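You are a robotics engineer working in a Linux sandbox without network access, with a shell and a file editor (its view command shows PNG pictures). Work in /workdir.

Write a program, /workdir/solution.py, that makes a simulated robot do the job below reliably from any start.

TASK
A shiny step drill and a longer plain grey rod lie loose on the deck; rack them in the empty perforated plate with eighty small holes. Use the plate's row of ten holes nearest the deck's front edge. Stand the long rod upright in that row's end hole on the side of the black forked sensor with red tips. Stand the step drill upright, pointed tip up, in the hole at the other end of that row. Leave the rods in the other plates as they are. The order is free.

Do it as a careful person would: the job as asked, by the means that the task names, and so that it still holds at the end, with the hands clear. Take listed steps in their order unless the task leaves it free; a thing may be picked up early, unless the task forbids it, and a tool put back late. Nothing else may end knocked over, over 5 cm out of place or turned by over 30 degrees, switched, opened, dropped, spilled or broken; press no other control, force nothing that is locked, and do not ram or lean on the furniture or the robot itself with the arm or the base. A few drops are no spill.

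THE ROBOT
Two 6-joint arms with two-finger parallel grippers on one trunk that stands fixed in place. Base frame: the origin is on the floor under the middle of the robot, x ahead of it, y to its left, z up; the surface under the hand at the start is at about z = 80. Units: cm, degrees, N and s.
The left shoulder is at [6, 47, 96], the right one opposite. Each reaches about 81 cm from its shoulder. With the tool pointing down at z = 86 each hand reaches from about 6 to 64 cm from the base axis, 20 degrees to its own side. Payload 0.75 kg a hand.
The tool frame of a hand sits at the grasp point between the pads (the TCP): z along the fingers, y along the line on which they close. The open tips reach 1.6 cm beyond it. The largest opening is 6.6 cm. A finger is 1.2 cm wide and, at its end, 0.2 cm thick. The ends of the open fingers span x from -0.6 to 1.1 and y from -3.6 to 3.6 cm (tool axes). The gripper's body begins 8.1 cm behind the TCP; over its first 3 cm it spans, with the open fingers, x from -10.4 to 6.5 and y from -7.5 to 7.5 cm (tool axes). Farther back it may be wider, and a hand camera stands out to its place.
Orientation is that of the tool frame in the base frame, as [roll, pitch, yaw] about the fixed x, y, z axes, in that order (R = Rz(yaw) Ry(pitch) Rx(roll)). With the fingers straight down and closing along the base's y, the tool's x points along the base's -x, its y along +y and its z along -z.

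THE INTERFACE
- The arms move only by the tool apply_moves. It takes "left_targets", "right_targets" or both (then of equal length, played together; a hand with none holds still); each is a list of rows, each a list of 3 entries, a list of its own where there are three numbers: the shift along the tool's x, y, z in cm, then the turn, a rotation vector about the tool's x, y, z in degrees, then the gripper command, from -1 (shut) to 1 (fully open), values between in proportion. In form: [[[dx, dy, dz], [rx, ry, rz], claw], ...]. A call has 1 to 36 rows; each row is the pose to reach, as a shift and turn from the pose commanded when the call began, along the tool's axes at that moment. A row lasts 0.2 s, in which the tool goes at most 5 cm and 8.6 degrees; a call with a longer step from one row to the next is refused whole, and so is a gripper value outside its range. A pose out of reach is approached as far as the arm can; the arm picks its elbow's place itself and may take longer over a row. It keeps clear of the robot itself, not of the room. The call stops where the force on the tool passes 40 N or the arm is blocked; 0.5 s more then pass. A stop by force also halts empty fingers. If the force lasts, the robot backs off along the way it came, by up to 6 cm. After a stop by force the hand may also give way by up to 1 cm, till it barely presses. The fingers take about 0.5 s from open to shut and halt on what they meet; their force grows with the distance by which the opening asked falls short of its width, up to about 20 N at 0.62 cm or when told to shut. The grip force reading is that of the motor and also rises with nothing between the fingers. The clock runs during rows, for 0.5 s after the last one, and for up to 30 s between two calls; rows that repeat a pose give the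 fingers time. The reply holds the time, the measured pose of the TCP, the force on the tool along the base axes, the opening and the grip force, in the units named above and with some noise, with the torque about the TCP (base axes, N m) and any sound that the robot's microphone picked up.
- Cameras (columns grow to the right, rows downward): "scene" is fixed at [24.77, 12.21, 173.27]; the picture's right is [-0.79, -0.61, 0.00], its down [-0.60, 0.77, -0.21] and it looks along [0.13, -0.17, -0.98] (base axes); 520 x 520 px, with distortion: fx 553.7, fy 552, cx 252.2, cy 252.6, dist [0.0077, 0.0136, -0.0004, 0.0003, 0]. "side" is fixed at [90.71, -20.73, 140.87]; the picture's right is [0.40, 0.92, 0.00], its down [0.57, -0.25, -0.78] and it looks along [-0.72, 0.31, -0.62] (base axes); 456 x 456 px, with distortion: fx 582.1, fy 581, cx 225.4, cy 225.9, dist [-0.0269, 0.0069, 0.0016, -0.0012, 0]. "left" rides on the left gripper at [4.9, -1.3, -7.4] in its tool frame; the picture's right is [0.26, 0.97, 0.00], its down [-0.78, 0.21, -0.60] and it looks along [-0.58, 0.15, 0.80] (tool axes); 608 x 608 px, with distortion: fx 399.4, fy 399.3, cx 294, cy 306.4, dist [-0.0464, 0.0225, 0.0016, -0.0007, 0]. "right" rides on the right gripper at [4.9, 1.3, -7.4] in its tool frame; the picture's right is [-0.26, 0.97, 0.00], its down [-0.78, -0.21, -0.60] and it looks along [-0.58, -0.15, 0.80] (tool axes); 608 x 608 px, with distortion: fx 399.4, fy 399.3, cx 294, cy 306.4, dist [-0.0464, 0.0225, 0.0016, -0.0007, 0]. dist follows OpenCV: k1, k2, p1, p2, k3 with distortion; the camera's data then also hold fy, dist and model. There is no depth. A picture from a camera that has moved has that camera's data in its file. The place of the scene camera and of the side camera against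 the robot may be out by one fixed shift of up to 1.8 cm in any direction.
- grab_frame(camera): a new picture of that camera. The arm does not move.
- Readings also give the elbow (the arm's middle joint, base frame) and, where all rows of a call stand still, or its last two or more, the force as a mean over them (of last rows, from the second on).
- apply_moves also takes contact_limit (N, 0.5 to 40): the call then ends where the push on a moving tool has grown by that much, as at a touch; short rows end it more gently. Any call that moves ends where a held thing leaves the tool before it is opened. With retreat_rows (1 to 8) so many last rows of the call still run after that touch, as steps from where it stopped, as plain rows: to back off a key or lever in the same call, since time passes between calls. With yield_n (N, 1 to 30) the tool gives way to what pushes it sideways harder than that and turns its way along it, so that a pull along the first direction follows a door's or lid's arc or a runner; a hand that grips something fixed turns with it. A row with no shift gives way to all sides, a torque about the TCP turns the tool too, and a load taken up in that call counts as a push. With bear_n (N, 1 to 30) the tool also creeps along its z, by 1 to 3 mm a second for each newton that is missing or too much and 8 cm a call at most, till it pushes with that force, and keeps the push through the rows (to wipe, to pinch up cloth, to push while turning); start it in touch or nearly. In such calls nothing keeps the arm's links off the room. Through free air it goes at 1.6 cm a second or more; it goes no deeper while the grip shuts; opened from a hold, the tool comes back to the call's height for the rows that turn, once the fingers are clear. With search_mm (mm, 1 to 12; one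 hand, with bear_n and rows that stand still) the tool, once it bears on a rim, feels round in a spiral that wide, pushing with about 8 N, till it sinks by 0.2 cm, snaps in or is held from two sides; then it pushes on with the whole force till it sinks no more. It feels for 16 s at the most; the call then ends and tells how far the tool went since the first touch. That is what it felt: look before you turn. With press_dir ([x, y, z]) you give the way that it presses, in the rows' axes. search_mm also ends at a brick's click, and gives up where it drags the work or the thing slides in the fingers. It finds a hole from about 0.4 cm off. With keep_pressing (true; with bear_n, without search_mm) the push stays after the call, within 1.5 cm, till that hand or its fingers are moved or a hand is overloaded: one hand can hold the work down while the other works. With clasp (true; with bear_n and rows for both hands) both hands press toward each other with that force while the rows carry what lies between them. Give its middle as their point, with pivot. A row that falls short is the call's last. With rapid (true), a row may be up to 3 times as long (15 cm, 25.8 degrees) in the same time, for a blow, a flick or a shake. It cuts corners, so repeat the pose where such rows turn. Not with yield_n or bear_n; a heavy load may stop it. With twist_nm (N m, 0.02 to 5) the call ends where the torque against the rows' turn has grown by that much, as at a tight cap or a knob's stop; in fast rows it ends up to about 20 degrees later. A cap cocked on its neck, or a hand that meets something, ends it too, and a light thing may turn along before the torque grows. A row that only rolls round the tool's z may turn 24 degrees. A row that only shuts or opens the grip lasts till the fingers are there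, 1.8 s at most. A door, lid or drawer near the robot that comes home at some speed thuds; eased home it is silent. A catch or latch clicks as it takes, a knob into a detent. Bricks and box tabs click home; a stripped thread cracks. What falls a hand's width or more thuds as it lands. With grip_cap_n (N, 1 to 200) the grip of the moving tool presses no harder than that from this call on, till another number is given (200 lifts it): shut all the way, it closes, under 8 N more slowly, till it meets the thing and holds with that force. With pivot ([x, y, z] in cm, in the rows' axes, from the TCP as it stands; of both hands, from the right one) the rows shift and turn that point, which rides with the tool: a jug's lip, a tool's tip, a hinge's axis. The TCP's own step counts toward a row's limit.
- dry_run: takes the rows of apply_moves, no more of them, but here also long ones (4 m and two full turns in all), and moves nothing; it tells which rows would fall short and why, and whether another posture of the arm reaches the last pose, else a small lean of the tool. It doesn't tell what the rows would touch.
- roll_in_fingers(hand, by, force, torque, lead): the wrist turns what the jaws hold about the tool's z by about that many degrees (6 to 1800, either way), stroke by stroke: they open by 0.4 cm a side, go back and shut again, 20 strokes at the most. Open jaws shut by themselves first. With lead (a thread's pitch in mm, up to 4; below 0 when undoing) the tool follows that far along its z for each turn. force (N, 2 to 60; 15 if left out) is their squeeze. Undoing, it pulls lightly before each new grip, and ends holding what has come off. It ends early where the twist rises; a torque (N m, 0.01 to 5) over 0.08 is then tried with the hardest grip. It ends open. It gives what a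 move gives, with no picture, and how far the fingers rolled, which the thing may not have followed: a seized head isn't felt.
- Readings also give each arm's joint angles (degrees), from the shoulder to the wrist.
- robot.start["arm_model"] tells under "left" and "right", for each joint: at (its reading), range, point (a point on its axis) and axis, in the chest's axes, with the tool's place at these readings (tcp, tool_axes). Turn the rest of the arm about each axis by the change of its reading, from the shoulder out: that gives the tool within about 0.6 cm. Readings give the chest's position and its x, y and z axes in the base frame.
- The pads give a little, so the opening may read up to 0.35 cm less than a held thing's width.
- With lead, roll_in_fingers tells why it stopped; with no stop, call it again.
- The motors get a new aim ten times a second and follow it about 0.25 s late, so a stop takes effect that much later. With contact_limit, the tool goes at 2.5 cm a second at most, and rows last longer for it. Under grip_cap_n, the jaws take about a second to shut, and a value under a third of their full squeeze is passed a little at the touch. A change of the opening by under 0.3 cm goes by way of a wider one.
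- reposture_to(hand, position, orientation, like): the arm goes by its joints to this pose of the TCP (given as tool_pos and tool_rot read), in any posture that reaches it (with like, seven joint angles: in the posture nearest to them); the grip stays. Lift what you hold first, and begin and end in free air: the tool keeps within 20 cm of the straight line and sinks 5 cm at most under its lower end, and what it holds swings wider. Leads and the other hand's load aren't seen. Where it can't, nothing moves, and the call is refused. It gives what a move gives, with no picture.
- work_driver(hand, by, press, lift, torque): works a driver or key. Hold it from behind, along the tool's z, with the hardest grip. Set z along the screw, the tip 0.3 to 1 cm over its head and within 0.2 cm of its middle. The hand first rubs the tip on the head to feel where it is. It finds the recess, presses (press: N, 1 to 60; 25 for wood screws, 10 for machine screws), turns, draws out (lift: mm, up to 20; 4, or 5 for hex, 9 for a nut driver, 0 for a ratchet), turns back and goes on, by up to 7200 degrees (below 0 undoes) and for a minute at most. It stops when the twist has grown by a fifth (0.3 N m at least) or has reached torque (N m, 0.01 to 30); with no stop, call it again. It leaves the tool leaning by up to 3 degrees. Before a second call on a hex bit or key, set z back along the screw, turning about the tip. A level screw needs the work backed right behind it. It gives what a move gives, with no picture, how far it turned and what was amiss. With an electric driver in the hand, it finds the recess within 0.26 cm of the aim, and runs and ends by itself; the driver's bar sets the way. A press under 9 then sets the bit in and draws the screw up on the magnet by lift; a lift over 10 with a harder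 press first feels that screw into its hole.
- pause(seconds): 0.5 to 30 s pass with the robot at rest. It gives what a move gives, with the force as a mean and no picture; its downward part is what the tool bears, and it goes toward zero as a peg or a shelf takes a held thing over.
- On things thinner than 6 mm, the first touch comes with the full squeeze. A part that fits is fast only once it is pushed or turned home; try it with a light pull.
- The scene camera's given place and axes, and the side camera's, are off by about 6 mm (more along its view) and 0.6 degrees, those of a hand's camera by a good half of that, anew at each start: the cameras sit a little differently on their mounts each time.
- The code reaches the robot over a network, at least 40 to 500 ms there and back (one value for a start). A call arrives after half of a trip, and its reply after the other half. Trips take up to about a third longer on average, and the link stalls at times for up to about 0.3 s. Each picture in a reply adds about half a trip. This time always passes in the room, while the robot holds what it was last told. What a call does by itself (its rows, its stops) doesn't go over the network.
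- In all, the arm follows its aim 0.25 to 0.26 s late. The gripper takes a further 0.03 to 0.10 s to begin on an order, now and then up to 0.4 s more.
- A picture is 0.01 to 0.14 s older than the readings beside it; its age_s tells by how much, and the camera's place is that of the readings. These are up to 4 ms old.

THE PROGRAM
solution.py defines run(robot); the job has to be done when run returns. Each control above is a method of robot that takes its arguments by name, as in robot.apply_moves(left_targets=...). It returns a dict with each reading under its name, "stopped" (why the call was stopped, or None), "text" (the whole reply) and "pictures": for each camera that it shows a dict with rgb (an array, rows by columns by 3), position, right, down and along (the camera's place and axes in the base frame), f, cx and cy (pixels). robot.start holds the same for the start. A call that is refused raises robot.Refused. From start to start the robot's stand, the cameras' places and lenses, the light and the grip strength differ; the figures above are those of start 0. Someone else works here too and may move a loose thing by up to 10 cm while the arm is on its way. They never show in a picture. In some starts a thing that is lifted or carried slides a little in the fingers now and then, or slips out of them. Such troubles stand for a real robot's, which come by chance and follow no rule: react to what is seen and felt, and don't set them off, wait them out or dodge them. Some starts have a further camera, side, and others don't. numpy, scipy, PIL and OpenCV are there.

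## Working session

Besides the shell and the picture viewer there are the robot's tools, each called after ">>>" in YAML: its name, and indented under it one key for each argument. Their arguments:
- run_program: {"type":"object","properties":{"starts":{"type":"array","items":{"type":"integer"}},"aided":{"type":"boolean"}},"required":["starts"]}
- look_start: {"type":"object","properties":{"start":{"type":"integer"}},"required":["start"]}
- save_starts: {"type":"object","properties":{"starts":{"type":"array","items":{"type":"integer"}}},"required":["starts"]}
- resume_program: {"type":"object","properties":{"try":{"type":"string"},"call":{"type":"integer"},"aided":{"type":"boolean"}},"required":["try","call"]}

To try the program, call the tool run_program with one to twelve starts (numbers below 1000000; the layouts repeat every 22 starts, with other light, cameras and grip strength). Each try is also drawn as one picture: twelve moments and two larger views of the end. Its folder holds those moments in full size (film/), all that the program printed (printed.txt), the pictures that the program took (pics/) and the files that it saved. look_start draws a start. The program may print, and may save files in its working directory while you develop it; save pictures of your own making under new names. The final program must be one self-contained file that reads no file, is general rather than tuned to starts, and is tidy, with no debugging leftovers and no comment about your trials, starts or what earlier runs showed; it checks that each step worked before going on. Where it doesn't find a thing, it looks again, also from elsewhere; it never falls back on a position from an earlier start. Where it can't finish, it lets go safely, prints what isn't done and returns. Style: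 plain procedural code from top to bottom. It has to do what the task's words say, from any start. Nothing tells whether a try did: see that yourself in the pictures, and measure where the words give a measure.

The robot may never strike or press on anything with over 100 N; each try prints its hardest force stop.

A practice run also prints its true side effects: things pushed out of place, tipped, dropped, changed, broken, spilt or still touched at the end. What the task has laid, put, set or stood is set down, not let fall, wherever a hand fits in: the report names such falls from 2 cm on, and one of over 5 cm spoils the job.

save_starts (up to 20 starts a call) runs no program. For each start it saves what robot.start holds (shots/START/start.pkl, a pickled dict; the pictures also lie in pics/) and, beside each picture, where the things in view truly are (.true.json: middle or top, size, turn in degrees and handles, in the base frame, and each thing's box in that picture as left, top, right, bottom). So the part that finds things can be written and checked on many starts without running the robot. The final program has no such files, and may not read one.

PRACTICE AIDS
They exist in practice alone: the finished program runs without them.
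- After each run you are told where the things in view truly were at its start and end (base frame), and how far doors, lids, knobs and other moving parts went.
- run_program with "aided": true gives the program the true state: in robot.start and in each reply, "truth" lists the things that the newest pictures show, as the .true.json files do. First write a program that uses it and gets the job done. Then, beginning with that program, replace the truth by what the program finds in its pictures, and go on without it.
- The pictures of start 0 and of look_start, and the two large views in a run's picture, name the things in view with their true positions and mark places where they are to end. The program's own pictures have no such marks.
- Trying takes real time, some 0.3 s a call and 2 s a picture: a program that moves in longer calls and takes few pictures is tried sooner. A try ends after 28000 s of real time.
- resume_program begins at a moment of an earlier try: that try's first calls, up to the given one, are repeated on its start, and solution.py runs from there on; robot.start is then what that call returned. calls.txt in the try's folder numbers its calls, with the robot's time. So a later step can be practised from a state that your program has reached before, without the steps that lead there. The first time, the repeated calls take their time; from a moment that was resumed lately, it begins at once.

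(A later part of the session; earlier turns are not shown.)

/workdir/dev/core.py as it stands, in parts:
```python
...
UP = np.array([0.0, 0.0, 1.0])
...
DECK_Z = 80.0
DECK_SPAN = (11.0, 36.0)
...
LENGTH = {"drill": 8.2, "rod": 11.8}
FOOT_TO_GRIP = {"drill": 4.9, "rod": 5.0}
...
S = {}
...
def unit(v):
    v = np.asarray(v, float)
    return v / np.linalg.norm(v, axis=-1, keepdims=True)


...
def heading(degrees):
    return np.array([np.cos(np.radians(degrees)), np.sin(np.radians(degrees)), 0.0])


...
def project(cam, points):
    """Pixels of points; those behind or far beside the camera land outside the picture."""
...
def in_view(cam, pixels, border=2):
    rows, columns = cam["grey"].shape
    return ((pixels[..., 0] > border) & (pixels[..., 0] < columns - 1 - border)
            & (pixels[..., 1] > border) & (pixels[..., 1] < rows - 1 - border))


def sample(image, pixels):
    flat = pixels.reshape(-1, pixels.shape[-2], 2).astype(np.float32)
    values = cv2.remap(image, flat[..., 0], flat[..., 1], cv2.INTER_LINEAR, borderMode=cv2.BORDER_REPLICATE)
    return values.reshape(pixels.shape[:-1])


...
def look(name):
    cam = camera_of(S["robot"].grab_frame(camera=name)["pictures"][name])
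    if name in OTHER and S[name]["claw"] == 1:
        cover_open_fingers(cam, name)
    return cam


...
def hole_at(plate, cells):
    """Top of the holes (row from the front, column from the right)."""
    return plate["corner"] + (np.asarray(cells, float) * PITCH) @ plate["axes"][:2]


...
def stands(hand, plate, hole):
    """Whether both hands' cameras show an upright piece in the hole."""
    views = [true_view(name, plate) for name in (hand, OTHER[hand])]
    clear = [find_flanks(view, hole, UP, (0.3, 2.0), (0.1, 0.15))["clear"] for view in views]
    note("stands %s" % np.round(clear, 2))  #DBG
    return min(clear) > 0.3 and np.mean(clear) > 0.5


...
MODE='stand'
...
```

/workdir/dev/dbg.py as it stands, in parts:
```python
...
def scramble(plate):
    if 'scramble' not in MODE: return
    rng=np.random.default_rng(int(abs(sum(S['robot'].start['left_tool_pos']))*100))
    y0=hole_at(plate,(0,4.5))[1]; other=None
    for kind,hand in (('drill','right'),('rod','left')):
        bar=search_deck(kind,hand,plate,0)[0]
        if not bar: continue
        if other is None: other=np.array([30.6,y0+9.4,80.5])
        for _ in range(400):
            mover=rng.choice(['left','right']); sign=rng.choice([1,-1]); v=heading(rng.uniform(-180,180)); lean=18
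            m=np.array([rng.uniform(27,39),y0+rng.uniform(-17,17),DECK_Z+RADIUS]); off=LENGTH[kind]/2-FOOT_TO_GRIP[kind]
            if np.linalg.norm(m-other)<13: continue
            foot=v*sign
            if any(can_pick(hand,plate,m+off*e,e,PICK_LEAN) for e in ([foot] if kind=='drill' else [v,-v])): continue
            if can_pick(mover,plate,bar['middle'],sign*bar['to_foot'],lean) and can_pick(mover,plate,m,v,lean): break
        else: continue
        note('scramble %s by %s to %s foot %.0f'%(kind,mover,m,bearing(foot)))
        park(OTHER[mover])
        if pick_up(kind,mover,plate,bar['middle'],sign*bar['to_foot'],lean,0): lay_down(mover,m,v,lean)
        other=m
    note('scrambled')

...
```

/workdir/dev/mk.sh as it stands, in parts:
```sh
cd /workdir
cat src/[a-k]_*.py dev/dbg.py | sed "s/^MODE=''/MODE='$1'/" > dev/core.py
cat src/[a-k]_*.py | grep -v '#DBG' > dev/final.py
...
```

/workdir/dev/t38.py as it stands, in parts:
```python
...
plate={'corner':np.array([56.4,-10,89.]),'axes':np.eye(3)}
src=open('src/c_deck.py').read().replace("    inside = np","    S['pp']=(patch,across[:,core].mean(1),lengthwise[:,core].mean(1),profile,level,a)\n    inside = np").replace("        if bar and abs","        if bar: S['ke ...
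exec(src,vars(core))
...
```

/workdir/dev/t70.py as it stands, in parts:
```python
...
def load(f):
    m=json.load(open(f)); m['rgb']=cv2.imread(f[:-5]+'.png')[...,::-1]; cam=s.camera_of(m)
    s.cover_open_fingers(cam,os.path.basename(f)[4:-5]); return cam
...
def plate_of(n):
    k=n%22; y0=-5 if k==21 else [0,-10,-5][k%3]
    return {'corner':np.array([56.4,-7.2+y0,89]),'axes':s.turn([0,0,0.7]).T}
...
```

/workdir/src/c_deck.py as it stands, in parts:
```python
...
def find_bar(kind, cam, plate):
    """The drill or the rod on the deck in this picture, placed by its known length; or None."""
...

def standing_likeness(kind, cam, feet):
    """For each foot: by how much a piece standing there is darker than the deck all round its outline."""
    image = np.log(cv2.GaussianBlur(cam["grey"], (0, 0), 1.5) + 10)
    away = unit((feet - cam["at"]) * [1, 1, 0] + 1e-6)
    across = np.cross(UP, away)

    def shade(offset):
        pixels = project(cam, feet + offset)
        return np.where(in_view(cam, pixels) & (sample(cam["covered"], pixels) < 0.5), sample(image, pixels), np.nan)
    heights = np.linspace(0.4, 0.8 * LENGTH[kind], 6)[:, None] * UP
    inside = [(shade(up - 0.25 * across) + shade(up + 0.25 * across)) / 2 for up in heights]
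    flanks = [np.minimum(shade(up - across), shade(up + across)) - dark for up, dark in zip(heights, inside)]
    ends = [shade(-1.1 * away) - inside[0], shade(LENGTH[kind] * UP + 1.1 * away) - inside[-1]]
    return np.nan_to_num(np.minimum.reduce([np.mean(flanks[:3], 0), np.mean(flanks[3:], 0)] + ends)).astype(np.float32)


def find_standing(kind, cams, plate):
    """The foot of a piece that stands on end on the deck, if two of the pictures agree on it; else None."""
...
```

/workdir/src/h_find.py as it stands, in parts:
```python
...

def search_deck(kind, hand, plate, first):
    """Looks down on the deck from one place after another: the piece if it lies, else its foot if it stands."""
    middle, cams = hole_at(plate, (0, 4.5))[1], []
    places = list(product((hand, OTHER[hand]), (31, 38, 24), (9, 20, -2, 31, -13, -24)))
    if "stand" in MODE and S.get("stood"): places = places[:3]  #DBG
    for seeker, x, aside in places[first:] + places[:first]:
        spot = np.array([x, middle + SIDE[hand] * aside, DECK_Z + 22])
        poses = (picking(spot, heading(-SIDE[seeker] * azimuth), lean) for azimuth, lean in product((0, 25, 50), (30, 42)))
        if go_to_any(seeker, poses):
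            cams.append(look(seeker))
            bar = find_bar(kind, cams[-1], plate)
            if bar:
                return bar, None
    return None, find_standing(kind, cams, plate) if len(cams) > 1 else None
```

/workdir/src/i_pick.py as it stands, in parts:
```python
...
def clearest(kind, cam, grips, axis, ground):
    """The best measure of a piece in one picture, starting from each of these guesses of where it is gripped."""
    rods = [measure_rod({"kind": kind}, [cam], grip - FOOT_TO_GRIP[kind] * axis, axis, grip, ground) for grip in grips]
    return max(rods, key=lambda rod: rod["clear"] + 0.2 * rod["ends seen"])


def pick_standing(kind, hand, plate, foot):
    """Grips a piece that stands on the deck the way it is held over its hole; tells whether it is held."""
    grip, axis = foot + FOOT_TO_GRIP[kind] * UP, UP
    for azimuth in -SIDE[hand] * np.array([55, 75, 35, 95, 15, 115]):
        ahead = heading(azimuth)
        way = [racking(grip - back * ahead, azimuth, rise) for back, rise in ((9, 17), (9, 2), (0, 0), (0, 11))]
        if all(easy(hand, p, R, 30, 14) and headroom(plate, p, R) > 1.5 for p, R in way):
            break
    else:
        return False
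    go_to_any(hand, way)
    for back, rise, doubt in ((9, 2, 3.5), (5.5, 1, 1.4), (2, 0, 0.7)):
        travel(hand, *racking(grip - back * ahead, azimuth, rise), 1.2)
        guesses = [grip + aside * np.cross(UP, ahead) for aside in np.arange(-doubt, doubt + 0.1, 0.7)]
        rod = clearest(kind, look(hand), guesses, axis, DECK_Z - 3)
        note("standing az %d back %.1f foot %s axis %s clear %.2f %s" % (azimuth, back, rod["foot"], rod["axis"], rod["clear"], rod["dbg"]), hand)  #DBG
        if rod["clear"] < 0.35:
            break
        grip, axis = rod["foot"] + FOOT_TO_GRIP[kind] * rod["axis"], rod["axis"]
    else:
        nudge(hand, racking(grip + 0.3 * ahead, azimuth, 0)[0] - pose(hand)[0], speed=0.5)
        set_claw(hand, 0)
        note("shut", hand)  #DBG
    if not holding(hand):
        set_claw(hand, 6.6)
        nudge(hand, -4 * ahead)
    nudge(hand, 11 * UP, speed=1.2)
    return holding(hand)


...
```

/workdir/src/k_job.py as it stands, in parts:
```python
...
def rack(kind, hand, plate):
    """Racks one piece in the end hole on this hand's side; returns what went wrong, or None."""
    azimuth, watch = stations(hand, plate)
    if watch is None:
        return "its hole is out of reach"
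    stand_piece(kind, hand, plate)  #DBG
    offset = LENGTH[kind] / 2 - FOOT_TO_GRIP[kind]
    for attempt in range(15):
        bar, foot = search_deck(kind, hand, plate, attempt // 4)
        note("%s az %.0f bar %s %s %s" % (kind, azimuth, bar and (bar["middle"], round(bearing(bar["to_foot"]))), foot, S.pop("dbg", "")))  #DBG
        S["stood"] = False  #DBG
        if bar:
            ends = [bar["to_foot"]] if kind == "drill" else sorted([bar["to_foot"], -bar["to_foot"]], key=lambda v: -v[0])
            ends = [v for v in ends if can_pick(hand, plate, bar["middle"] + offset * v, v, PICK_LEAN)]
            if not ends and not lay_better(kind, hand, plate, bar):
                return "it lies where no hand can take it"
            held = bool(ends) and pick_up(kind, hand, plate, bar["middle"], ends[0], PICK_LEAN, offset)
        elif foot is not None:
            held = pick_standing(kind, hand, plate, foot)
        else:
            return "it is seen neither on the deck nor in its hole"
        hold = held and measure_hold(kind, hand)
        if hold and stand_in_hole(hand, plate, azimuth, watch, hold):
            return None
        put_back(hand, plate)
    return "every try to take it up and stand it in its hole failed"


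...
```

View /workdir/pics/f033.png

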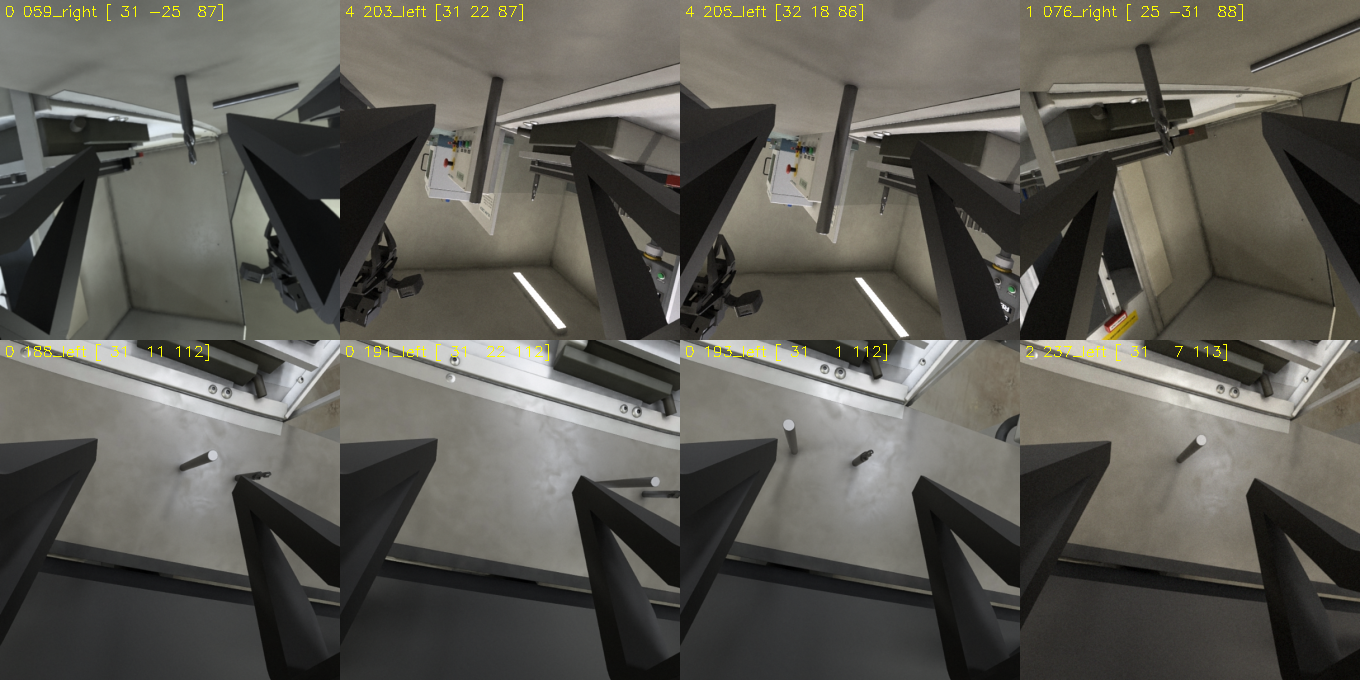

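```bash
cd /workdir && python3 - <<'E'
def sub(p,a,b):
    s=open(p).read(); assert a in s,(p,a); open(p,'w').write(s.replace(a,b,1))
s=open('src/c_deck.py').read(); i=s.index('def standing_likeness')
open('src/c_deck.py','w').write(s[:i]+'''def deck_grid(plate):
    cells = np.stack(np.meshgrid(-np.arange(*DECK_SPAN, 0.2), np.arange(-24, 40, 0.2)), -1)
    return (plate["corner"] + cells @ plate["axes"][:2]) * [1, 1, 0] + DECK_Z * UP


def standing_likeness(kind, cam, feet):
    """For each foot: how a piece standing there sets off from the deck all round; only its top may be brighter."""
    image = np.log(cv2.GaussianBlur(cam["grey"], (0, 0), 1.5) + 10)
    away = unit((feet - cam["at"]) * [1, 1, 0] + 1e-6)
    across = np.cross(UP, away)

    def shade(offset):
        pixels = project(cam, feet + offset)
        return np.where(in_view(cam, pixels) & (sample(cam["covered"], pixels) < 0.5), sample(image, pixels), np.nan)
    heights = np.linspace(0.2, LENGTH[kind] - 0.8, 9)[:, None] * UP
    inside = np.array([(shade(up - 0.2 * across) + shade(up + 0.2 * across)) / 2 for up in heights])
    left, right = (np.array([shade(up + side * across) for up in heights]) for side in (1, -1))
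    darker, brighter = np.minimum(left, right) - inside, inside - np.maximum(left, right)
    unlike = np.maximum(darker, brighter)
    parts = [darker[:3].mean(0), unlike[3:6].mean(0), unlike[6:].mean(0), shade(-1.1 * away) - inside[0]]
    beyond = np.abs(shade(LENGTH[kind] * UP + 1.1 * away) - (left[-1] + right[-1]) / 2)
    return np.nan_to_num(np.minimum.reduce(parts) - 0.5 * beyond).astype(np.float32)


def agreed_foot(likenesses, feet):
    """The foot of a piece that stands on the deck, if two pictures agree on it; else None."""
    if len(likenesses) < 2:
        return None
    agreed = np.sort([cv2.dilate(likeness, np.ones((11, 11), np.uint8)) for likeness in likenesses], axis=0)[-2]
    S["dbg"] = "standing %.2f" % agreed.max()  #DBG
    if agreed.max() < 0.2:
        return None
    near = np.linalg.norm(feet - feet[agreed == agreed.max()][0], axis=-1) < 2.5
    return np.average(feet[near], axis=0, weights=np.maximum(np.array(likenesses)[:, near] - 0.1, 0).sum(0) ** 2)


''')
sub('src/h_find.py','''    middle, cams = hole_at(plate, (0, 4.5))[1], []
''','''    middle, feet, likenesses = hole_at(plate, (0, 4.5))[1], deck_grid(plate), []
''')
sub('src/h_find.py','''    if "stand" in MODE and S.get("stood"): places = places[:3]  #DBG
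''','')
sub('src/h_find.py','''            cams.append(look(seeker))
            bar = find_bar(kind, cams[-1], plate)
            if bar:
                return bar, None
    return None, find_standing(kind, cams, plate) if len(cams) > 1 else None
''','''            cam = look(seeker)
            bar = find_bar(kind, cam, plate)
            if bar:
                return bar, None
            likenesses.append(standing_likeness(kind, cam, feet))
            foot = agreed_foot(likenesses, feet)
            if foot is not None:
                return None, foot
    return None, None
''')
sub('src/k_job.py','''        S["stood"] = False  #DBG
''','')
sub('src/i_pick.py','''    for back, rise, doubt in ((9, 2, 3.5), (5.5, 1, 1.4), (2, 0, 0.7)):
''','''    for back, rise, doubt in ((9, 2, 4), (5.5, 1, 2), (2, 0, 1)):
''')
sub('src/i_pick.py','''        guesses = [grip + aside * np.cross(UP, ahead) for aside in np.arange(-doubt, doubt + 0.1, 0.7)]
        rod = clearest(kind, look(hand), guesses, axis, DECK_Z - 3)
''','''        guesses = [grip + 0.8 * (beyond * ahead + aside * np.cross(UP, ahead))
                   for beyond in (0, -doubt, doubt) for aside in range(-doubt, doubt + 1)]
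        rod = clearest(kind, look(hand), guesses, axis, DECK_Z - 3)
''')
sub('src/i_pick.py','''        if rod["clear"] < 0.35:
            break
        grip''','''        if rod["clear"] < 0.6:
            break
        grip''')
E
sh dev/mk.sh stand; cat > dev/t71.py <<'E'
import sys,glob,os,json,time,pickle,re
sys.path.insert(0,'/workdir/dev')
import numpy as np, cv2, core as s
from t70 import load, plate_of
from multiprocessing import Pool
def grabs(d):
    g=[int(l.split()[0]) for l in open(d+'/calls.txt') if 'grab' in l]
    fs=sorted((f for f in glob.glob(d+'/pics/*.json') if int(os.path.basename(f).split('_')[0])>0),key=lambda f:int(os.path.basename(f).split('_')[0]))
    return list(zip(g,fs))
def high(f):
    m=json.load(open(f)); return m['along'][2]<-0.8 and m['position'][2]>108
def one(a):
    f,kind,n,true=a; feet=s.deck_grid(plate_of(n)); c=load(f); m=s.standing_likeness(kind,c,feet)
    if true is None: return m.max()
    near=np.linalg.norm(feet[...,:2]-true,axis=-1)<4.5
    return m[near].max(),m[~near].max()
if __name__=='__main__':
  with Pool(6) as P:
    for d,kind,a,b,true in (('032_start5335','drill',20,88,(32.7,-14)),('033_start0','drill',46,113,(36.5,-5.8)),('033_start4','rod',174,243,(37.7,1.5)),('033_start0','rod',152,161,(35.8,3.3)),('033_start1','rod',147,157,(34.9,0)),('033_start2','rod',197,205,(36.3,.6)),('033_start1','drill',46,53,(37,-19))):
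        fs=[f for k,f in grabs('runs/'+d) if a<=k<=b and high(f)]
        r=np.array(P.map(one,[(f,kind,int(d.split('start')[1]),true) for f in fs]))
        print(d,kind,'true',(r[:14,0]*100).astype(int),'other',np.sort(r[:,1]*100).astype(int)[-3:])
    neg=[(f,kind,int(d.split('start')[1]),None) for d in glob.glob('runs/03[012]_*')+glob.glob('runs/02[4-7]_*') if '5335' not in d for k,f in grabs(d) if high(f) for kind in ('drill','rod')]
    r=np.array(P.map(one,neg)); print('negatives',len(r),np.percentile(r,[50,90,99,100]).round(2),[(neg[i][0][5:],neg[i][1],round(float(r[i]),2)) for i in np.argsort(-r)[:4]])
  for d in glob.glob('runs/033_*'):
    G=dict(grabs(d)); L=open(d+'/notes.txt').read().splitlines()
    for prev,l in zip(L,L[1:]):
        if 'back 9.0' in l:
            foot=np.array(re.search(r'None \[(.*?)\]',prev).group(1).split(),float); kind=prev.split()[2]; ahead=s.heading(float(l.split()[4])); grip=foot+4.9*s.UP
            t=time.time(); g=[grip+0.8*(b*ahead+a*np.cross(s.UP,ahead)) for b in (0,-4,4) for a in range(-4,5)]
            rod=s.clearest(kind,load(G[int(l.split()[0])]),g,s.UP,77); print(d[-6:],kind,foot[:2],rod['foot'].round(1),'%.2f'%rod['clear'],rod['dbg'],'%.1fs'%(time.time()-t))
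E
python3 dev/t71.py
```

```text
032_start5335 drill true [51 37  0  0  0 32 39  0  0  0 66 54 59 56] other [13 13 14]
033_start0 drill true [49 49 32  0  0 39  0  0  0  0 68 63 11  0] other [23 24 26]
033_start4 rod true [42 78  0 43 10  8  0  0  0  5  0  0 38  0] other [3 3 6]
033_start0 rod true [67  0 14] other [ 1  1 52]
033_start1 rod true [29  0  0] other [0 1 3]
033_start2 rod true [46 20  2] other [0 0 1]
033_start1 drill true [41 36 21] other [1 3 9]
negatives 388 [0.15 0.28 0.4  0.51] [('031_start1009/pics/023_right.json', 'drill', 0.51), ('032_start424242/pics/086_left.json', 'drill', 0.43), ('032_start2002/pics/118_left.json', 'drill', 0.42), ('031_start1006/pics/096_left.json', 'drill', 0.4)]
start1 drill [ 36.22 -16.75] [ 38.3 -18.6  79.4] 0.99 end 0.06 0.60 0.6s
start4 drill [ 36.37 -17.19] [ 36.  -17.3  79.8] 1.00 end 0.04 0.62 0.6s
start4 rod [37.54  3.87] [38.   0.7 81.3] 1.00 end 0.00 1.31 0.6s
start4 rod [37.27  3.71] [38.1  0.7 81.3] 1.00 end 0.00 1.29 0.6s
start4 rod [37.27  3.66] [38.1  0.6 81.3] 1.00 end 0.00 1.28 0.6s
start4 rod [37.35  3.79] [38.   0.7 81.2] 1.00 end 0.00 1.31 0.6s
start4 rod [37.3   3.75] [38.   0.7 81.3] 1.00 end 0.00 1.29 0.6s
start4 rod [37.27  3.72] [38.   0.7 81.4] 1.00 end 0.00 1.31 0.6s
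start4 rod [37.24  3.65] [38.   0.6 81.4] 1.00 end 0.00 1.26 0.6s
start0 drill [37.2  -6.86] [37.  -3.4 81.2] 1.00 end 0.00 0.70 0.5s
```

```bash
cd /workdir && python3 - <<'E'
def sub(p,a,b):
    s=open(p).read(); assert a in s,(p,a); open(p,'w').write(s.replace(a,b,1))
sub('src/c_deck.py','''    parts = [darker[:3].mean(0), unlike[3:6].mean(0), unlike[6:].mean(0), shade(-1.1 * away) - inside[0]]
''','''    parts = [darker[:3].mean(0), np.median(darker[:7], 0), unlike[6:].mean(0), shade(-1.1 * away) - inside[0]]
''')
sub('src/c_deck.py','- 0.5 * beyond)','- beyond)')
sub('src/c_deck.py','agreed.max() < 0.2:','agreed.max() < 0.22:')
sub('src/h_find.py','def search_deck(kind, hand, plate, first):\n    """Looks down on the deck from one place after another: the piece if it lies, else its foot if it stands."""',
 'def search_deck(kind, hand, plate, first, lying_first):\n    """Looks down on the deck from one place after another: the piece if it lies, else its foot if it stands."""')
sub('src/h_find.py','''            foot = agreed_foot(likenesses, feet)
            if foot is not None:
                return None, foot
    return None, None
''','''            if not lying_first and agreed_foot(likenesses, feet) is not None:
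                break
    return None, agreed_foot(likenesses, feet)
''')
sub('src/k_job.py','''    offset = LENGTH[kind] / 2 - FOOT_TO_GRIP[kind]
''','''    offset, foot = LENGTH[kind] / 2 - FOOT_TO_GRIP[kind], None
''')
sub('src/k_job.py','search_deck(kind, hand, plate, attempt // 4)','search_deck(kind, hand, plate, attempt // 4, lying_first=foot is not None)')
s=open('dev/dbg.py').read(); open('dev/dbg.py','w').write(s.replace('search_deck(kind,hand,plate,0)','search_deck(kind,hand,plate,0,True)'))
E
sh dev/mk.sh stand; python3 dev/t71.py | head -8
```

```text
032_start5335 drill true [45 36  0  0  0 29 37  0  0  0 63 52 59 56] other [14 16 16]
033_start0 drill true [47 47 31  0  0 37  0  0  0  0 66 62  8  0] other [16 21 22]
033_start4 rod true [42 77  0 32  8  6  0  0  0  0  0  0 38  0] other [2 3 3]
033_start0 rod true [65  0 12] other [ 0  0 50]
033_start1 rod true [24  0  0] other [0 1 2]
033_start2 rod true [40 18  0] other [0 0 1]
033_start1 drill true [39 33 17] other [ 0  2 11]
negatives 388 [0.13 0.27 0.39 0.5 ] [('031_start1009/pics/023_right.json', 'drill', 0.5), ('032_start424242/pics/086_left.json', 'drill', 0.42), ('032_start2002/pics/118_left.json', 'drill', 0.42), ('025_start113/pics/082_left.json', 'rod', 0.39)]
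```

>>> run_program:
  starts: [0,1,2,5,6,7]
  aided: false

```text
start 0: the program ran to its end; ended at 276 s after 177 calls; force stops 0; side effects: none; picture: runs/034_start0/film.png
truly, at the start (base frame, cm): long carbide rod middle [30.6, 10.0, 80.5], turned -90.0 degrees; plate D row 1 hole 1 top [56.2, 8.3, 86.5], turned -89.0 degrees; step drill middle [32.4, -8.0, 80.5], turned -90.0 degrees; plate D row 1 hole 10 top [56.4, -7.2, 86.5], turned -89.0 degrees; eighty-hole perforated plate middle [62.4, 0.6, 87.6], turned -89.0 degrees; jaws drawer middle [40.2, 23.5, 68.7], slid to 0.0 (shut 0.0, open 42.0); green start button middle [48.6, -38.5, 85.0], slid to -0.0 (shut 0.0, open 0.4)
truly, at the end (base frame, cm): long carbide rod middle [35.5, 3.5, 85.9], turned 58.0 degrees; plate D row 1 hole 1 top [56.2, 8.3, 86.5], turned -89.0 degrees; step drill middle [56.4, -7.2, 90.6], turned 135.0 degrees; plate D row 1 hole 10 top [56.4, -7.2, 86.5], turned -89.0 degrees; green start button middle [48.6, -38.5, 85.0], slid to -0.0 (shut 0.0, open 0.4); black stop button middle [48.6, -43.5, 85.0], slid to -0.0 (shut 0.0, open 0.4); blue count clear button middle [48.6, -48.5, 85.0], slid to -0.0 (shut 0.0, open 0.4); cell light switch middle [48.2, -55.6, 85.2], turned to 90.0 degrees (shut 0.0, open 90.0); jaws drawer middle [40.2, 23.5, 68.7], slid to 0.0 (shut 0.0, open 42.0)
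truly, parts that move: jaws drawer slides from 0 (shut) to 420 (open) mm: 0 at the start, 0 to 0 on the way, 0 at the end; green start button slides from 0 (shut) to 4 (open) mm: -0 at the start, -0 to -0 on the way, -0 at the end; black stop button slides from 0 (shut) to 4 (open) mm: -0 at the start, -0 to -0 on the way, -0 at the end; blue count clear button slides from 0 (shut) to 4 (open) mm: -0 at the start, -0 to -0 on the way, -0 at the end; cell light switch turns from 0 (shut) to 90 (open) degrees: 90 at the start, 90 to 90 on the way, 90 at the end; console emergency stop slides from 0 (shut) to 8 (open) mm: 0 at the start, 0 to 0 on the way, 0 at the end; main switch turns from 0 (shut) to 90 (open) degrees: 90 at the start, 90 to 90 on the way, 90 at the end; collets drawer slides from 0 (shut) to 420 (open) mm: 0 at the start, 0 to 0 on the way, 0 at the end
The drill stands in its hole.
The rod is not racked: it lies where no hand can take it.

start 1: the program ran to its end; ended at 364 s after 216 calls; force stops 0; side effects: none; picture: runs/034_start1/film.png
truly, at the start (base frame, cm): long carbide rod middle [30.6, 0.0, 80.5], turned -90.0 degrees; plate D row 1 hole 1 top [56.2, -1.8, 86.5], turned -89.0 degrees; step drill middle [32.4, -18.0, 80.5], turned -90.0 degrees; plate D row 1 hole 10 top [56.4, -17.2, 86.5], turned -89.0 degrees; eighty-hole perforated plate middle [62.4, -9.4, 87.6], turned -89.0 degrees; jaws drawer middle [40.2, 13.5, 68.7], slid to 0.0 (shut 0.0, open 42.0); green start button middle [48.6, -48.5, 85.0], slid to -0.0 (shut 0.0, open 0.4)
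truly, at the end (base frame, cm): long carbide rod middle [56.2, -1.7, 92.4], turned 123.0 degrees; plate D row 1 hole 1 top [56.2, -1.8, 86.5], turned -89.0 degrees; step drill middle [56.4, -17.2, 90.6], turned -164.0 degrees; plate D row 1 hole 10 top [56.4, -17.2, 86.5], turned -89.0 degrees; green start button middle [48.6, -48.5, 85.0], slid to -0.0 (shut 0.0, open 0.4); black stop button middle [48.6, -53.5, 85.0], slid to -0.0 (shut 0.0, open 0.4); blue count clear button middle [48.6, -58.5, 85.0], slid to -0.0 (shut 0.0, open 0.4)
truly, parts that move: jaws drawer slides from 0 (shut) to 420 (open) mm: 0 at the start, 0 to 0 on the way, 0 at the end; green start button slides from 0 (shut) to 4 (open) mm: -0 at the start, -0 to -0 on the way, -0 at the end; black stop button slides from 0 (shut) to 4 (open) mm: -0 at the start, -0 to -0 on the way, -0 at the end; cell light switch turns from 0 (shut) to 90 (open) degrees: 90 at the start, 90 to 90 on the way, 90 at the end; console emergency stop slides from 0 (shut) to 8 (open) mm: 0 at the start, 0 to 0 on the way, 0 at the end; collets drawer slides from 0 (shut) to 420 (open) mm: 0 at the start, 0 to 0 on the way, 0 at the end; blue count clear button slides from 0 (shut) to 4 (open) mm: -0 at the start, -0 to -0 on the way, -0 at the end
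The piece slipped out of the right hand.
The drill stands in its hole.
The rod stands in its hole.

start 2: the program ran to its end; ended at 356 s after 199 calls; force stops 0; side effects: none; picture: runs/034_start2/film.png
truly, at the start (base frame, cm): long carbide rod middle [30.6, 5.0, 80.5], turned -90.0 degrees; plate D row 1 hole 1 top [56.2, 3.2, 86.5], turned -89.0 degrees; step drill middle [32.4, -13.0, 80.5], turned -90.0 degrees; plate D row 1 hole 10 top [56.4, -12.2, 86.5], turned -89.0 degrees; green start button middle [48.6, -43.5, 85.0], slid to -0.0 (shut 0.0, open 0.4); eighty-hole perforated plate middle [62.4, -4.4, 87.6], turned -89.0 degrees; black stop button middle [48.6, -48.5, 85.0], slid to -0.0 (shut 0.0, open 0.4); jaws drawer middle [40.2, 18.5, 68.7], slid to 0.0 (shut 0.0, open 42.0)
truly, at the end (base frame, cm): long carbide rod middle [56.2, 3.3, 92.4], turned 116.0 degrees; plate D row 1 hole 1 top [56.2, 3.2, 86.5], turned -89.0 degrees; step drill middle [45.7, -14.0, 80.6], turned -149.0 degrees; plate D row 1 hole 10 top [56.4, -12.2, 86.5], turned -89.0 degrees; green start button middle [48.6, -43.5, 85.0], slid to -0.0 (shut 0.0, open 0.4); black stop button middle [48.6, -48.5, 85.0], slid to -0.0 (shut 0.0, open 0.4); console emergency stop middle [46.9, -65.0, 93.5], slid to 0.0 (shut 0.0, open 0.8); cell light switch middle [48.1, -60.6, 85.2], turned to 90.0 degrees (shut 0.0, open 90.0); jaws drawer middle [40.2, 18.5, 68.7], slid to 0.0 (shut 0.0, open 42.0)
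truly, parts that move: green start button slides from 0 (shut) to 4 (open) mm: -0 at the start, -0 to -0 on the way, -0 at the end; black stop button slides from 0 (shut) to 4 (open) mm: -0 at the start, -0 to -0 on the way, -0 at the end; jaws drawer slides from 0 (shut) to 420 (open) mm: 0 at the start, 0 to 0 on the way, 0 at the end; console emergency stop slides from 0 (shut) to 8 (open) mm: 0 at the start, 0 to 0 on the way, 0 at the end; blue count clear button slides from 0 (shut) to 4 (open) mm: -0 at the start, -0 to -0 on the way, -0 at the end; cell light switch turns from 0 (shut) to 90 (open) degrees: 90 at the start, 90 to 90 on the way, 90 at the end; collets drawer slides from 0 (shut) to 420 (open) mm: 0 at the start, 0 to 0 on the way, 0 at the end
The piece slipped out of the right hand.
The drill is not racked: it lies where no hand can take it.
The rod stands in its hole.

start 5: the program ran to its end; ended at 330 s after 192 calls; force stops 0; side effects: none; picture: runs/034_start5/film.png
truly, at the start (base frame, cm): long carbide rod middle [30.6, 5.0, 80.5], turned -90.0 degrees; plate D row 1 hole 1 top [56.2, 3.3, 86.5], turned -89.0 degrees; step drill middle [32.4, -13.0, 80.5], turned -90.0 degrees; plate D row 1 hole 10 top [56.4, -12.2, 86.5], turned -89.0 degrees; eighty-hole perforated plate middle [62.4, -4.4, 87.6], turned -89.0 degrees; green start button middle [48.6, -43.5, 85.0], slid to -0.0 (shut 0.0, open 0.4)
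truly, at the end (base frame, cm): long carbide rod middle [56.1, 3.4, 92.4], turned 117.0 degrees; plate D row 1 hole 1 top [56.2, 3.3, 86.5], turned -90.0 degrees; step drill middle [56.2, -12.1, 90.6], turned 40.0 degrees; plate D row 1 hole 10 top [56.3, -12.2, 86.5], turned -90.0 degrees; green start button middle [48.6, -43.5, 85.0], slid to -0.0 (shut 0.0, open 0.4); cell light switch middle [48.2, -60.6, 85.2], turned to 90.0 degrees (shut 0.0, open 90.0)
truly, parts that move: green start button slides from 0 (shut) to 4 (open) mm: -0 at the start, -0 to -0 on the way, -0 at the end; console emergency stop slides from 0 (shut) to 8 (open) mm: 0 at the start, 0 to 0 on the way, 0 at the end; jaws drawer slides from 0 (shut) to 420 (open) mm: 0 at the start, 0 to 0 on the way, 0 at the end; black stop button slides from 0 (shut) to 4 (open) mm: -0 at the start, -0 to -0 on the way, -0 at the end; blue count clear button slides from 0 (shut) to 4 (open) mm: -0 at the start, -0 to -0 on the way, -0 at the end; cell light switch turns from 0 (shut) to 90 (open) degrees: 90 at the start, 90 to 90 on the way, 90 at the end
The drill stands in its hole.
The rod stands in its hole.

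start 6: the program ran to its end; ended at 307 s after 201 calls; force stops 0; side effects: none; picture: runs/034_start6/film.png
truly, at the start (base frame, cm): long carbide rod middle [30.6, 10.0, 80.5], turned -90.0 degrees; plate D row 1 hole 1 top [56.2, 8.3, 86.5], turned -89.0 degrees; step drill middle [32.4, -8.0, 80.5], turned -90.0 degrees; plate D row 1 hole 10 top [56.4, -7.2, 86.5], turned -89.0 degrees; eighty-hole perforated plate middle [62.4, 0.6, 87.6], turned -89.0 degrees; jaws drawer middle [40.2, 23.5, 68.7], slid to 0.0 (shut 0.0, open 42.0); green start button middle [48.6, -38.5, 85.0], slid to -0.0 (shut 0.0, open 0.4)
truly, at the end (base frame, cm): long carbide rod middle [56.1, 8.2, 92.4], turned -67.0 degrees; plate D row 1 hole 1 top [56.2, 8.2, 86.5], turned -89.0 degrees; step drill middle [56.3, -7.3, 90.6], turned 36.0 degrees; plate D row 1 hole 10 top [56.4, -7.2, 86.5], turned -89.0 degrees; green start button middle [48.6, -38.5, 85.0], slid to -0.0 (shut 0.0, open 0.4); console emergency stop middle [46.9, -60.0, 93.5], slid to 0.0 (shut 0.0, open 0.8); cell light switch middle [48.2, -55.6, 85.2], turned to 90.0 degrees (shut 0.0, open 90.0); jaws drawer middle [40.2, 23.5, 68.7], slid to 0.0 (shut 0.0, open 42.0); main switch middle [48.2, -63.1, 85.2], turned to 90.0 degrees (shut 0.0, open 90.0)
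truly, parts that move: jaws drawer slides from 0 (shut) to 420 (open) mm: 0 at the start, 0 to 0 on the way, 0 at the end; green start button slides from 0 (shut) to 4 (open) mm: -0 at the start, -0 to -0 on the way, -0 at the end; console emergency stop slides from 0 (shut) to 8 (open) mm: 0 at the start, 0 to 0 on the way, 0 at the end; black stop button slides from 0 (shut) to 4 (open) mm: -0 at the start, -0 to -0 on the way, -0 at the end; cell light switch turns from 0 (shut) to 90 (open) degrees: 90 at the start, 90 to 90 on the way, 90 at the end; main switch turns from 0 (shut) to 90 (open) degrees: 90 at the start, 90 to 90 on the way, 90 at the end
The drill stands in its hole.
The rod stands in its hole.

start 7: the program ran to its end; ended at 2182 s after 1218 calls; force stops 0; side effects: long blank was dropped, not set down; picture: runs/034_start7/film.png
truly, at the start (base frame, cm): long carbide rod middle [30.6, 0.0, 80.5], turned -90.0 degrees; plate D row 1 hole 1 top [56.2, -1.8, 86.5], turned -89.0 degrees; step drill middle [32.4, -18.0, 80.5], turned -90.0 degrees; plate D row 1 hole 10 top [56.4, -17.2, 86.5], turned -89.0 degrees; jaws drawer middle [40.2, 13.5, 68.7], slid to 0.0 (shut 0.0, open 42.0); eighty-hole perforated plate middle [62.4, -9.4, 87.6], turned -89.0 degrees
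truly, at the end (base frame, cm): long carbide rod middle [43.6, 0.1, 80.6], turned -22.0 degrees; plate D row 1 hole 1 top [56.2, -1.8, 86.5], turned -89.0 degrees; step drill middle [42.0, -18.2, 84.1], turned 134.0 degrees; plate D row 1 hole 10 top [56.4, -17.2, 86.5], turned -89.0 degrees; blue count clear button middle [48.6, -58.5, 85.0], slid to -0.0 (shut 0.0, open 0.4)
truly, parts that move: jaws drawer slides from 0 (shut) to 420 (open) mm: 0 at the start, 0 to 0 on the way, 0 at the end; collets drawer slides from 0 (shut) to 420 (open) mm: 0 at the start, 0 to 0 on the way, 0 at the end; narrow cupboard door turns from 0 (shut) to 100 (open) degrees: 0 at the start, 0 to 0 on the way, 0 at the end; cell light switch turns from 0 (shut) to 90 (open) degrees: 90 at the start, 90 to 90 on the way, 90 at the end; console emergency stop slides from 0 (shut) to 8 (open) mm: 0 at the start, 0 to 0 on the way, 0 at the end; main switch turns from 0 (shut) to 90 (open) degrees: 90 at the start, 90 to 90 on the way, 90 at the end; green start button slides from 0 (shut) to 4 (open) mm: -0 at the start, -0 to -0 on the way, -0 at the end; black stop button slides from 0 (shut) to 4 (open) mm: -0 at the start, -0 to -0 on the way, -0 at the end
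The drill is not racked: every try to take it up and stand it in its hole failed.
The piece slipped out of the left hand.
The rod is not racked: it lies where no hand can take it.
```

```bash
cd /workdir && for d in runs/034_*; do echo == $d; grep -E "stood|None \[|back 2.0|clear 0\.[0-5].*\||hold |STOP|put back|stands|bar None None" $d/notes.txt | grep -v "left the tool" | sed 's/ |.*//; s/ axis.*clear/ clear/' | cut -c1-110; done
```

```text
== runs/034_start0
 30  45.5 hold [ 3.96 -0.36 4.34] [-0.87 0.01 -0.49] free 4.87 clear 1.00 end 0.00 0.65
 42  73.1 stood drill at [37.37 -5.53 80. ] located False
 50  87.9 drill az -12 bar None [37.23 -6.65 80. ] standing 0.46
 58 101.4 standing az 75 back 2.0 foot [36.9 -3.6 80.87] clear 0.99 end -0.04 0.53
 62 108.3 hold [ 4.67 -0.26 3.23] [-0.86 -0.01 -0.51] free 4.94 clear 0.98 end 0.02 0.70
142 199.8 stands [0.91 1. ]
159 231.9 hold [4.81 0.12 3.84] [-0.88 0. -0.47] free 5.36 clear 1.00 end 0.00 1.26
170 258.1 stood rod at [37.07 5.64 80. ] located False
== runs/034_start1
 20  36.5 hold [ 4.75 -0.13 3.17] [-0.86 0.02 -0.51] free 4.98 clear 1.00 end 0.00 0.65
 29  57.8 stood drill at [ 36.57 -19.09 80. ] located False
 45  89.7 hold [4.76 0.01 3.32] [-0.86 0.02 -0.51] free 5.05 clear 1.00 end 0.04 0.71
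 87 143.0 stands [0.94 1. ]
104 177.4 hold [ 4.54 -0.08 4.01] [-0.85 -0. -0.53] free 5.23 clear 1.00 end -0.02 1.14
115 205.1 stood rod at [35.11 1.21 80. ] located False
141 251.3 rod az -15 bar None [33.34 0.39 80. ] standing 0.23
150 267.5 standing az -75 back 2.0 foot [36.01 0.52 80.44] clear 1.00 end -0.78 0.77
154 274.6 hold [4.76 0.03 3.33] [-0.85 -0. -0.53] free 5.04 clear 0.96 end -0.02 1.15
213 353.6 stands [0.79 0.68]
== runs/034_start2
 33  56.7 hold [4.41 0.1 3.09] [-0.89 0.01 -0.47] free 4.65 clear 1.00 end 0.00 0.70
 45  85.4 stood drill at [ 37.89 -14.25 80. ] located False
103 189.7 hold [ 4.63 -0.24 4.19] [-0.85 0.01 -0.53] free 5.39 clear 1.00 end -0.02 1.13
114 217.1 stood rod at [38.5 2.92 80. ] located False
139 265.3 rod az -11 bar None [34.44 3.79 80. ] standing 0.43
148 281.0 standing az -75 back 2.0 foot [38.3 0.76 81. ] clear 1.00 end -0.02 0.84
152 288.4 hold [ 4.74 -0.22 3.57] [-0.83 0.01 -0.56] free 5.13 clear 0.92 end 0.04 1.11
196 346.2 stands [0.86 0.78]
== runs/034_start5
 19  35.6 hold [4.31 0.23 2.94] [-0.87 0.01 -0.48] free 4.48 clear 1.00 end 0.02 0.73
 31  64.6 stood drill at [ 37.23 -14.54 80. ] located False
 38  78.5 drill az -21 bar None [ 39.68 -14.54 80. ] standing 0.52
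 44  88.5 standing az 55 back 2.0 foot [ 37.45 -14.39 78.85] clear 1.00 end 0.04 0.67
 48 100.2 hold [4.06 0.25 2.25] [-0.87 0.04 -0.5 ] free 3.93 clear 0.81 end 0.16 0.70
 90 158.1 stands [0.75 0.93]
108 192.2 hold [4.63 0.21 4.11] [-0.87 0. -0.5 ] free 5.34 clear 1.00 end -0.02 1.16
119 218.9 stood rod at [38.71 2.29 80. ] located False
127 233.8 rod az -11 bar None [36.82 1.92 80. ] standing 0.37
135 248.1 standing az -75 back 2.0 foot [38.86 0.17 81.4 ] clear 1.00 end 0.00 0.83
139 255.1 hold [4.82 0.06 3.15] [-0.84 0.04 -0.55] free 4.98 clear 0.89 end -0.02 1.16
189 320.4 stands [0.79 0.95]
== runs/034_start6
 19  33.9 hold [4.49 0.06 3.4 ] [-0.86 -0.01 -0.52] free 4.86 clear 1.00 end 0.02 0.68
 30  59.8 stood drill at [38.38 -5.67 80. ] located False
 38  74.2 drill az -12 bar None [36.94 -5.8 80. ] standing 0.45
 46  86.9 standing az 75 back 2.0 foot [38.52 -4.92 80.93] clear 1.00 end -0.04 0.62
 50  93.8 hold [ 4.57 -0.06 3.29] [-0.85 -0. -0.52] free 4.87 clear 1.00 end 0.00 0.68
100 151.6 stands [0.93 1. ]
117 183.0 hold [ 4.64 -0.02 2.97] [-0.87 0.01 -0.48] free 4.79 clear 0.99 end 0.02 1.02
129 210.4 stood rod at [36.64 8.33 80. ] located False
147 240.4 hold [ 4.91 -0. 2.04] [-0.92 0.01 -0.4 ] free 4.70 clear 0.81 end 0.18 0.87
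197 297.1 stands [0.88 0.71]
== runs/034_start7
 20  34.2 hold [3.77 0.07 3.69] [-0.89 -0. -0.45] free 4.35 clear 1.00 end 0.00 0.70
 31  59.4 stood drill at [ 39.89 -16.81 80. ] located False
 49  90.5 drill az -21 bar None [ 44.38 -17.12 80. ] standing 0.22
 54 100.8 standing az 55 back 9.0 foot [ 45.04 -21.85 79.99] clear 0.57 end 0.22 0.39
125 221.8 drill az -21 bar None [ 43.82 -18.06 80. ] standing 0.56
132 238.4 standing az 55 back 9.0 foot [ 44.05 -22.34 80.49] clear 0.35 end 0.10 0.45
205 362.0 drill az -21 bar None [ 43.71 -18.07 80. ] standing 0.56
212 378.4 standing az 55 back 9.0 foot [ 43.84 -22.53 80.66] clear 0.48 end 0.14 0.45
286 501.5 drill az -21 bar None [ 43.69 -18.01 80. ] standing 0.58
297 521.5 standing az 55 back 2.0 foot [ 42.95 -24.29 80.54] clear 0.83 end 0.32 0.33
376 659.1 drill az -21 bar None [ 43.8 -18.05 80. ] standing 0.54
382 670.1 standing az 55 back 9.0 foot [ 44.04 -22.58 80.52] clear 0.57 end -0.02 0.41
458 803.8 drill az -21 bar None [ 43.75 -18.1 80. ] standing 0.61
464 814.7 standing az 55 back 9.0 foot [ 43.99 -22.74 80.57] clear 0.56 end 0.04 0.35
541 950.5 drill az -21 bar None [ 43.72 -18.03 80. ] standing 0.58
546 960.9 standing az 55 back 9.0 foot [ 44.09 -22.73 80.01] clear 0.48 end 0.64 0.37
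621 1092.3 drill az -21 bar None [ 43.72 -18.08 80. ] standing 0.54
626 1102.5 standing az 55 back 9.0 foot [ 43.78 -22.79 80.73] clear 0.49 end 0.16 0.44
702 1238.2 drill az -21 bar None [ 43.41 -17.72 80. ] standing 0.53
706 1248.8 standing az 55 back 9.0 foot [ 44.19 -22.44 80.02] clear 0.51 end 0.56 0.40
781 1383.0 drill az -21 bar None [ 43.79 -18.08 80. ] standing 0.57
785 1393.5 standing az 55 back 9.0 foot [ 43.95 -22.43 80.53] clear 0.43 end 0.10 0.40
860 1528.7 drill az -21 bar None [ 43.7 -18.05 80. ] standing 0.56
864 1538.8 standing az 55 back 9.0 foot [ 43.88 -22.49 80.56] clear 0.48 end 0.10 0.40
940 1673.5 drill az -21 bar None [ 43.78 -18.04 80. ] standing 0.51
943 1683.0 standing az 55 back 9.0 foot [ 43.9 -22.62 80.73] clear 0.49 end 0.12 0.42
1017 1815.8 drill az -21 bar None [ 43.83 -18.02 80. ] standing 0.54
1022 1826.5 standing az 55 back 9.0 foot [ 43.74 -22.61 80.54] clear 0.40 end 0.08 0.45
1096 1956.9 drill az -21 bar None [ 43.83 -18.09 80. ] standing 0.55
1101 1967.1 standing az 55 back 9.0 foot [ 43.97 -22.46 80.58] clear 0.47 end 0.16 0.44
1176 2099.1 drill az -21 bar None [ 43.74 -18.04 80. ] standing 0.57
1181 2109.4 standing az 55 back 9.0 foot [ 44.01 -22.42 80.5 ] clear 0.51 end 0.12 0.42
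1198 2141.6 hold [ 4.15 -0.07 3.7 ] [-0.89 0.01 -0.47] free 4.71 clear 1.00 end 0.06 1.09
1208 2161.2 stood rod at [35.66 4.67 80. ] located False
```

```bash
cd /workdir; grep -c DBG solution.py; tail -n 2 runs/034_start0/notes.txt | cut -c1-120; grep -A3 "stood drill" runs/034_start2/notes.txt | cut -c1-120; tail -n 5 runs/034_start7/notes.txt | cut -c1-130; python3 - <<'E'
import sys,json,os,cv2,numpy as np
sys.path.insert(0,'/workdir/dev')
from t71 import grabs
T=[]
g0=grabs('runs/034_start0'); g2=grabs('runs/034_start2'); g7=grabs('runs/034_start7')
def at(g,c): return [f for k,f in g if k<=c][-1]
n2=[int(l.split()[0]) for l in open('runs/034_start2/notes.txt') if 'drill az' in l][-1]
for tag,f in (('0',g0[-1][1]),('2',at(g2,n2)),('7',at(g7,132)),('7',g7[-1][1])):
    m=json.load(open(f)); im=cv2.resize(cv2.imread(f[:-5]+'.png'),(380,380),interpolation=cv2.INTER_AREA)
    cv2.putText(im,tag+' '+os.path.basename(f)[:-5]+' %s'%np.round(m['position']).astype(int),(4,372),0,0.5,(0,255,255),1); T.append(im)
cv2.imwrite('pics/f034.png',np.hstack(T))
E
```

```text
36
170 258.1 stood rod at [37.07 5.64 80. ] located False | [31.99, 9.21, 98.02] F[ -1 0 -10] gap 5.03 q[ 71 3 123 -88 37 1
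175 269.8 rod az -11 bar (([46.41, -6.78, 76.92]), 101) None end 0.00 1.27
 45  85.4 stood drill at [ 37.89 -14.25 80. ] located False | [32.66, -18.03, 97.3] F[ 0 2 -10] gap 5.0 q[ 60 -10 141 -1
 90 171.1 drill az -21 bar (([ 44.7 , -11.51, 77.22]), 122) None standing 0.09
 95 176.8 pick look 11 (([30.61, 7.71, 80.01]), 3, 'L11.5 f0.9')
 97 178.6 pick look 4 (([31.29, 7.61, 80.26]), 2, 'L11.6 f1.1')
1197 2141.6 lifted | [30.9, -0.06, 90.77] F[ -1 3 -11] gap 1.05 q[ 72 32 78 -32 64 -100]
1198 2141.6 hold [ 4.15 -0.07 3.7 ] [-0.89 0.01 -0.47] free 4.71 clear 1.00 end 0.06 1.09
1200 2147.1 STOP stopped in row 2 (left hand): the held thing left the tool; the commanded pose is now the measured one | [33.04, 
1208 2161.2 stood rod at [35.66 4.67 80. ] located False | [30.55, 8.14, 100.48] F[ 2 1 -10] gap 5.01 q[ 73 0 120 -76 37 98]
1216 2175.8 rod az -19 bar (([44.61, 0.46, 81.55]), -119) None end 0.40 0.37
```

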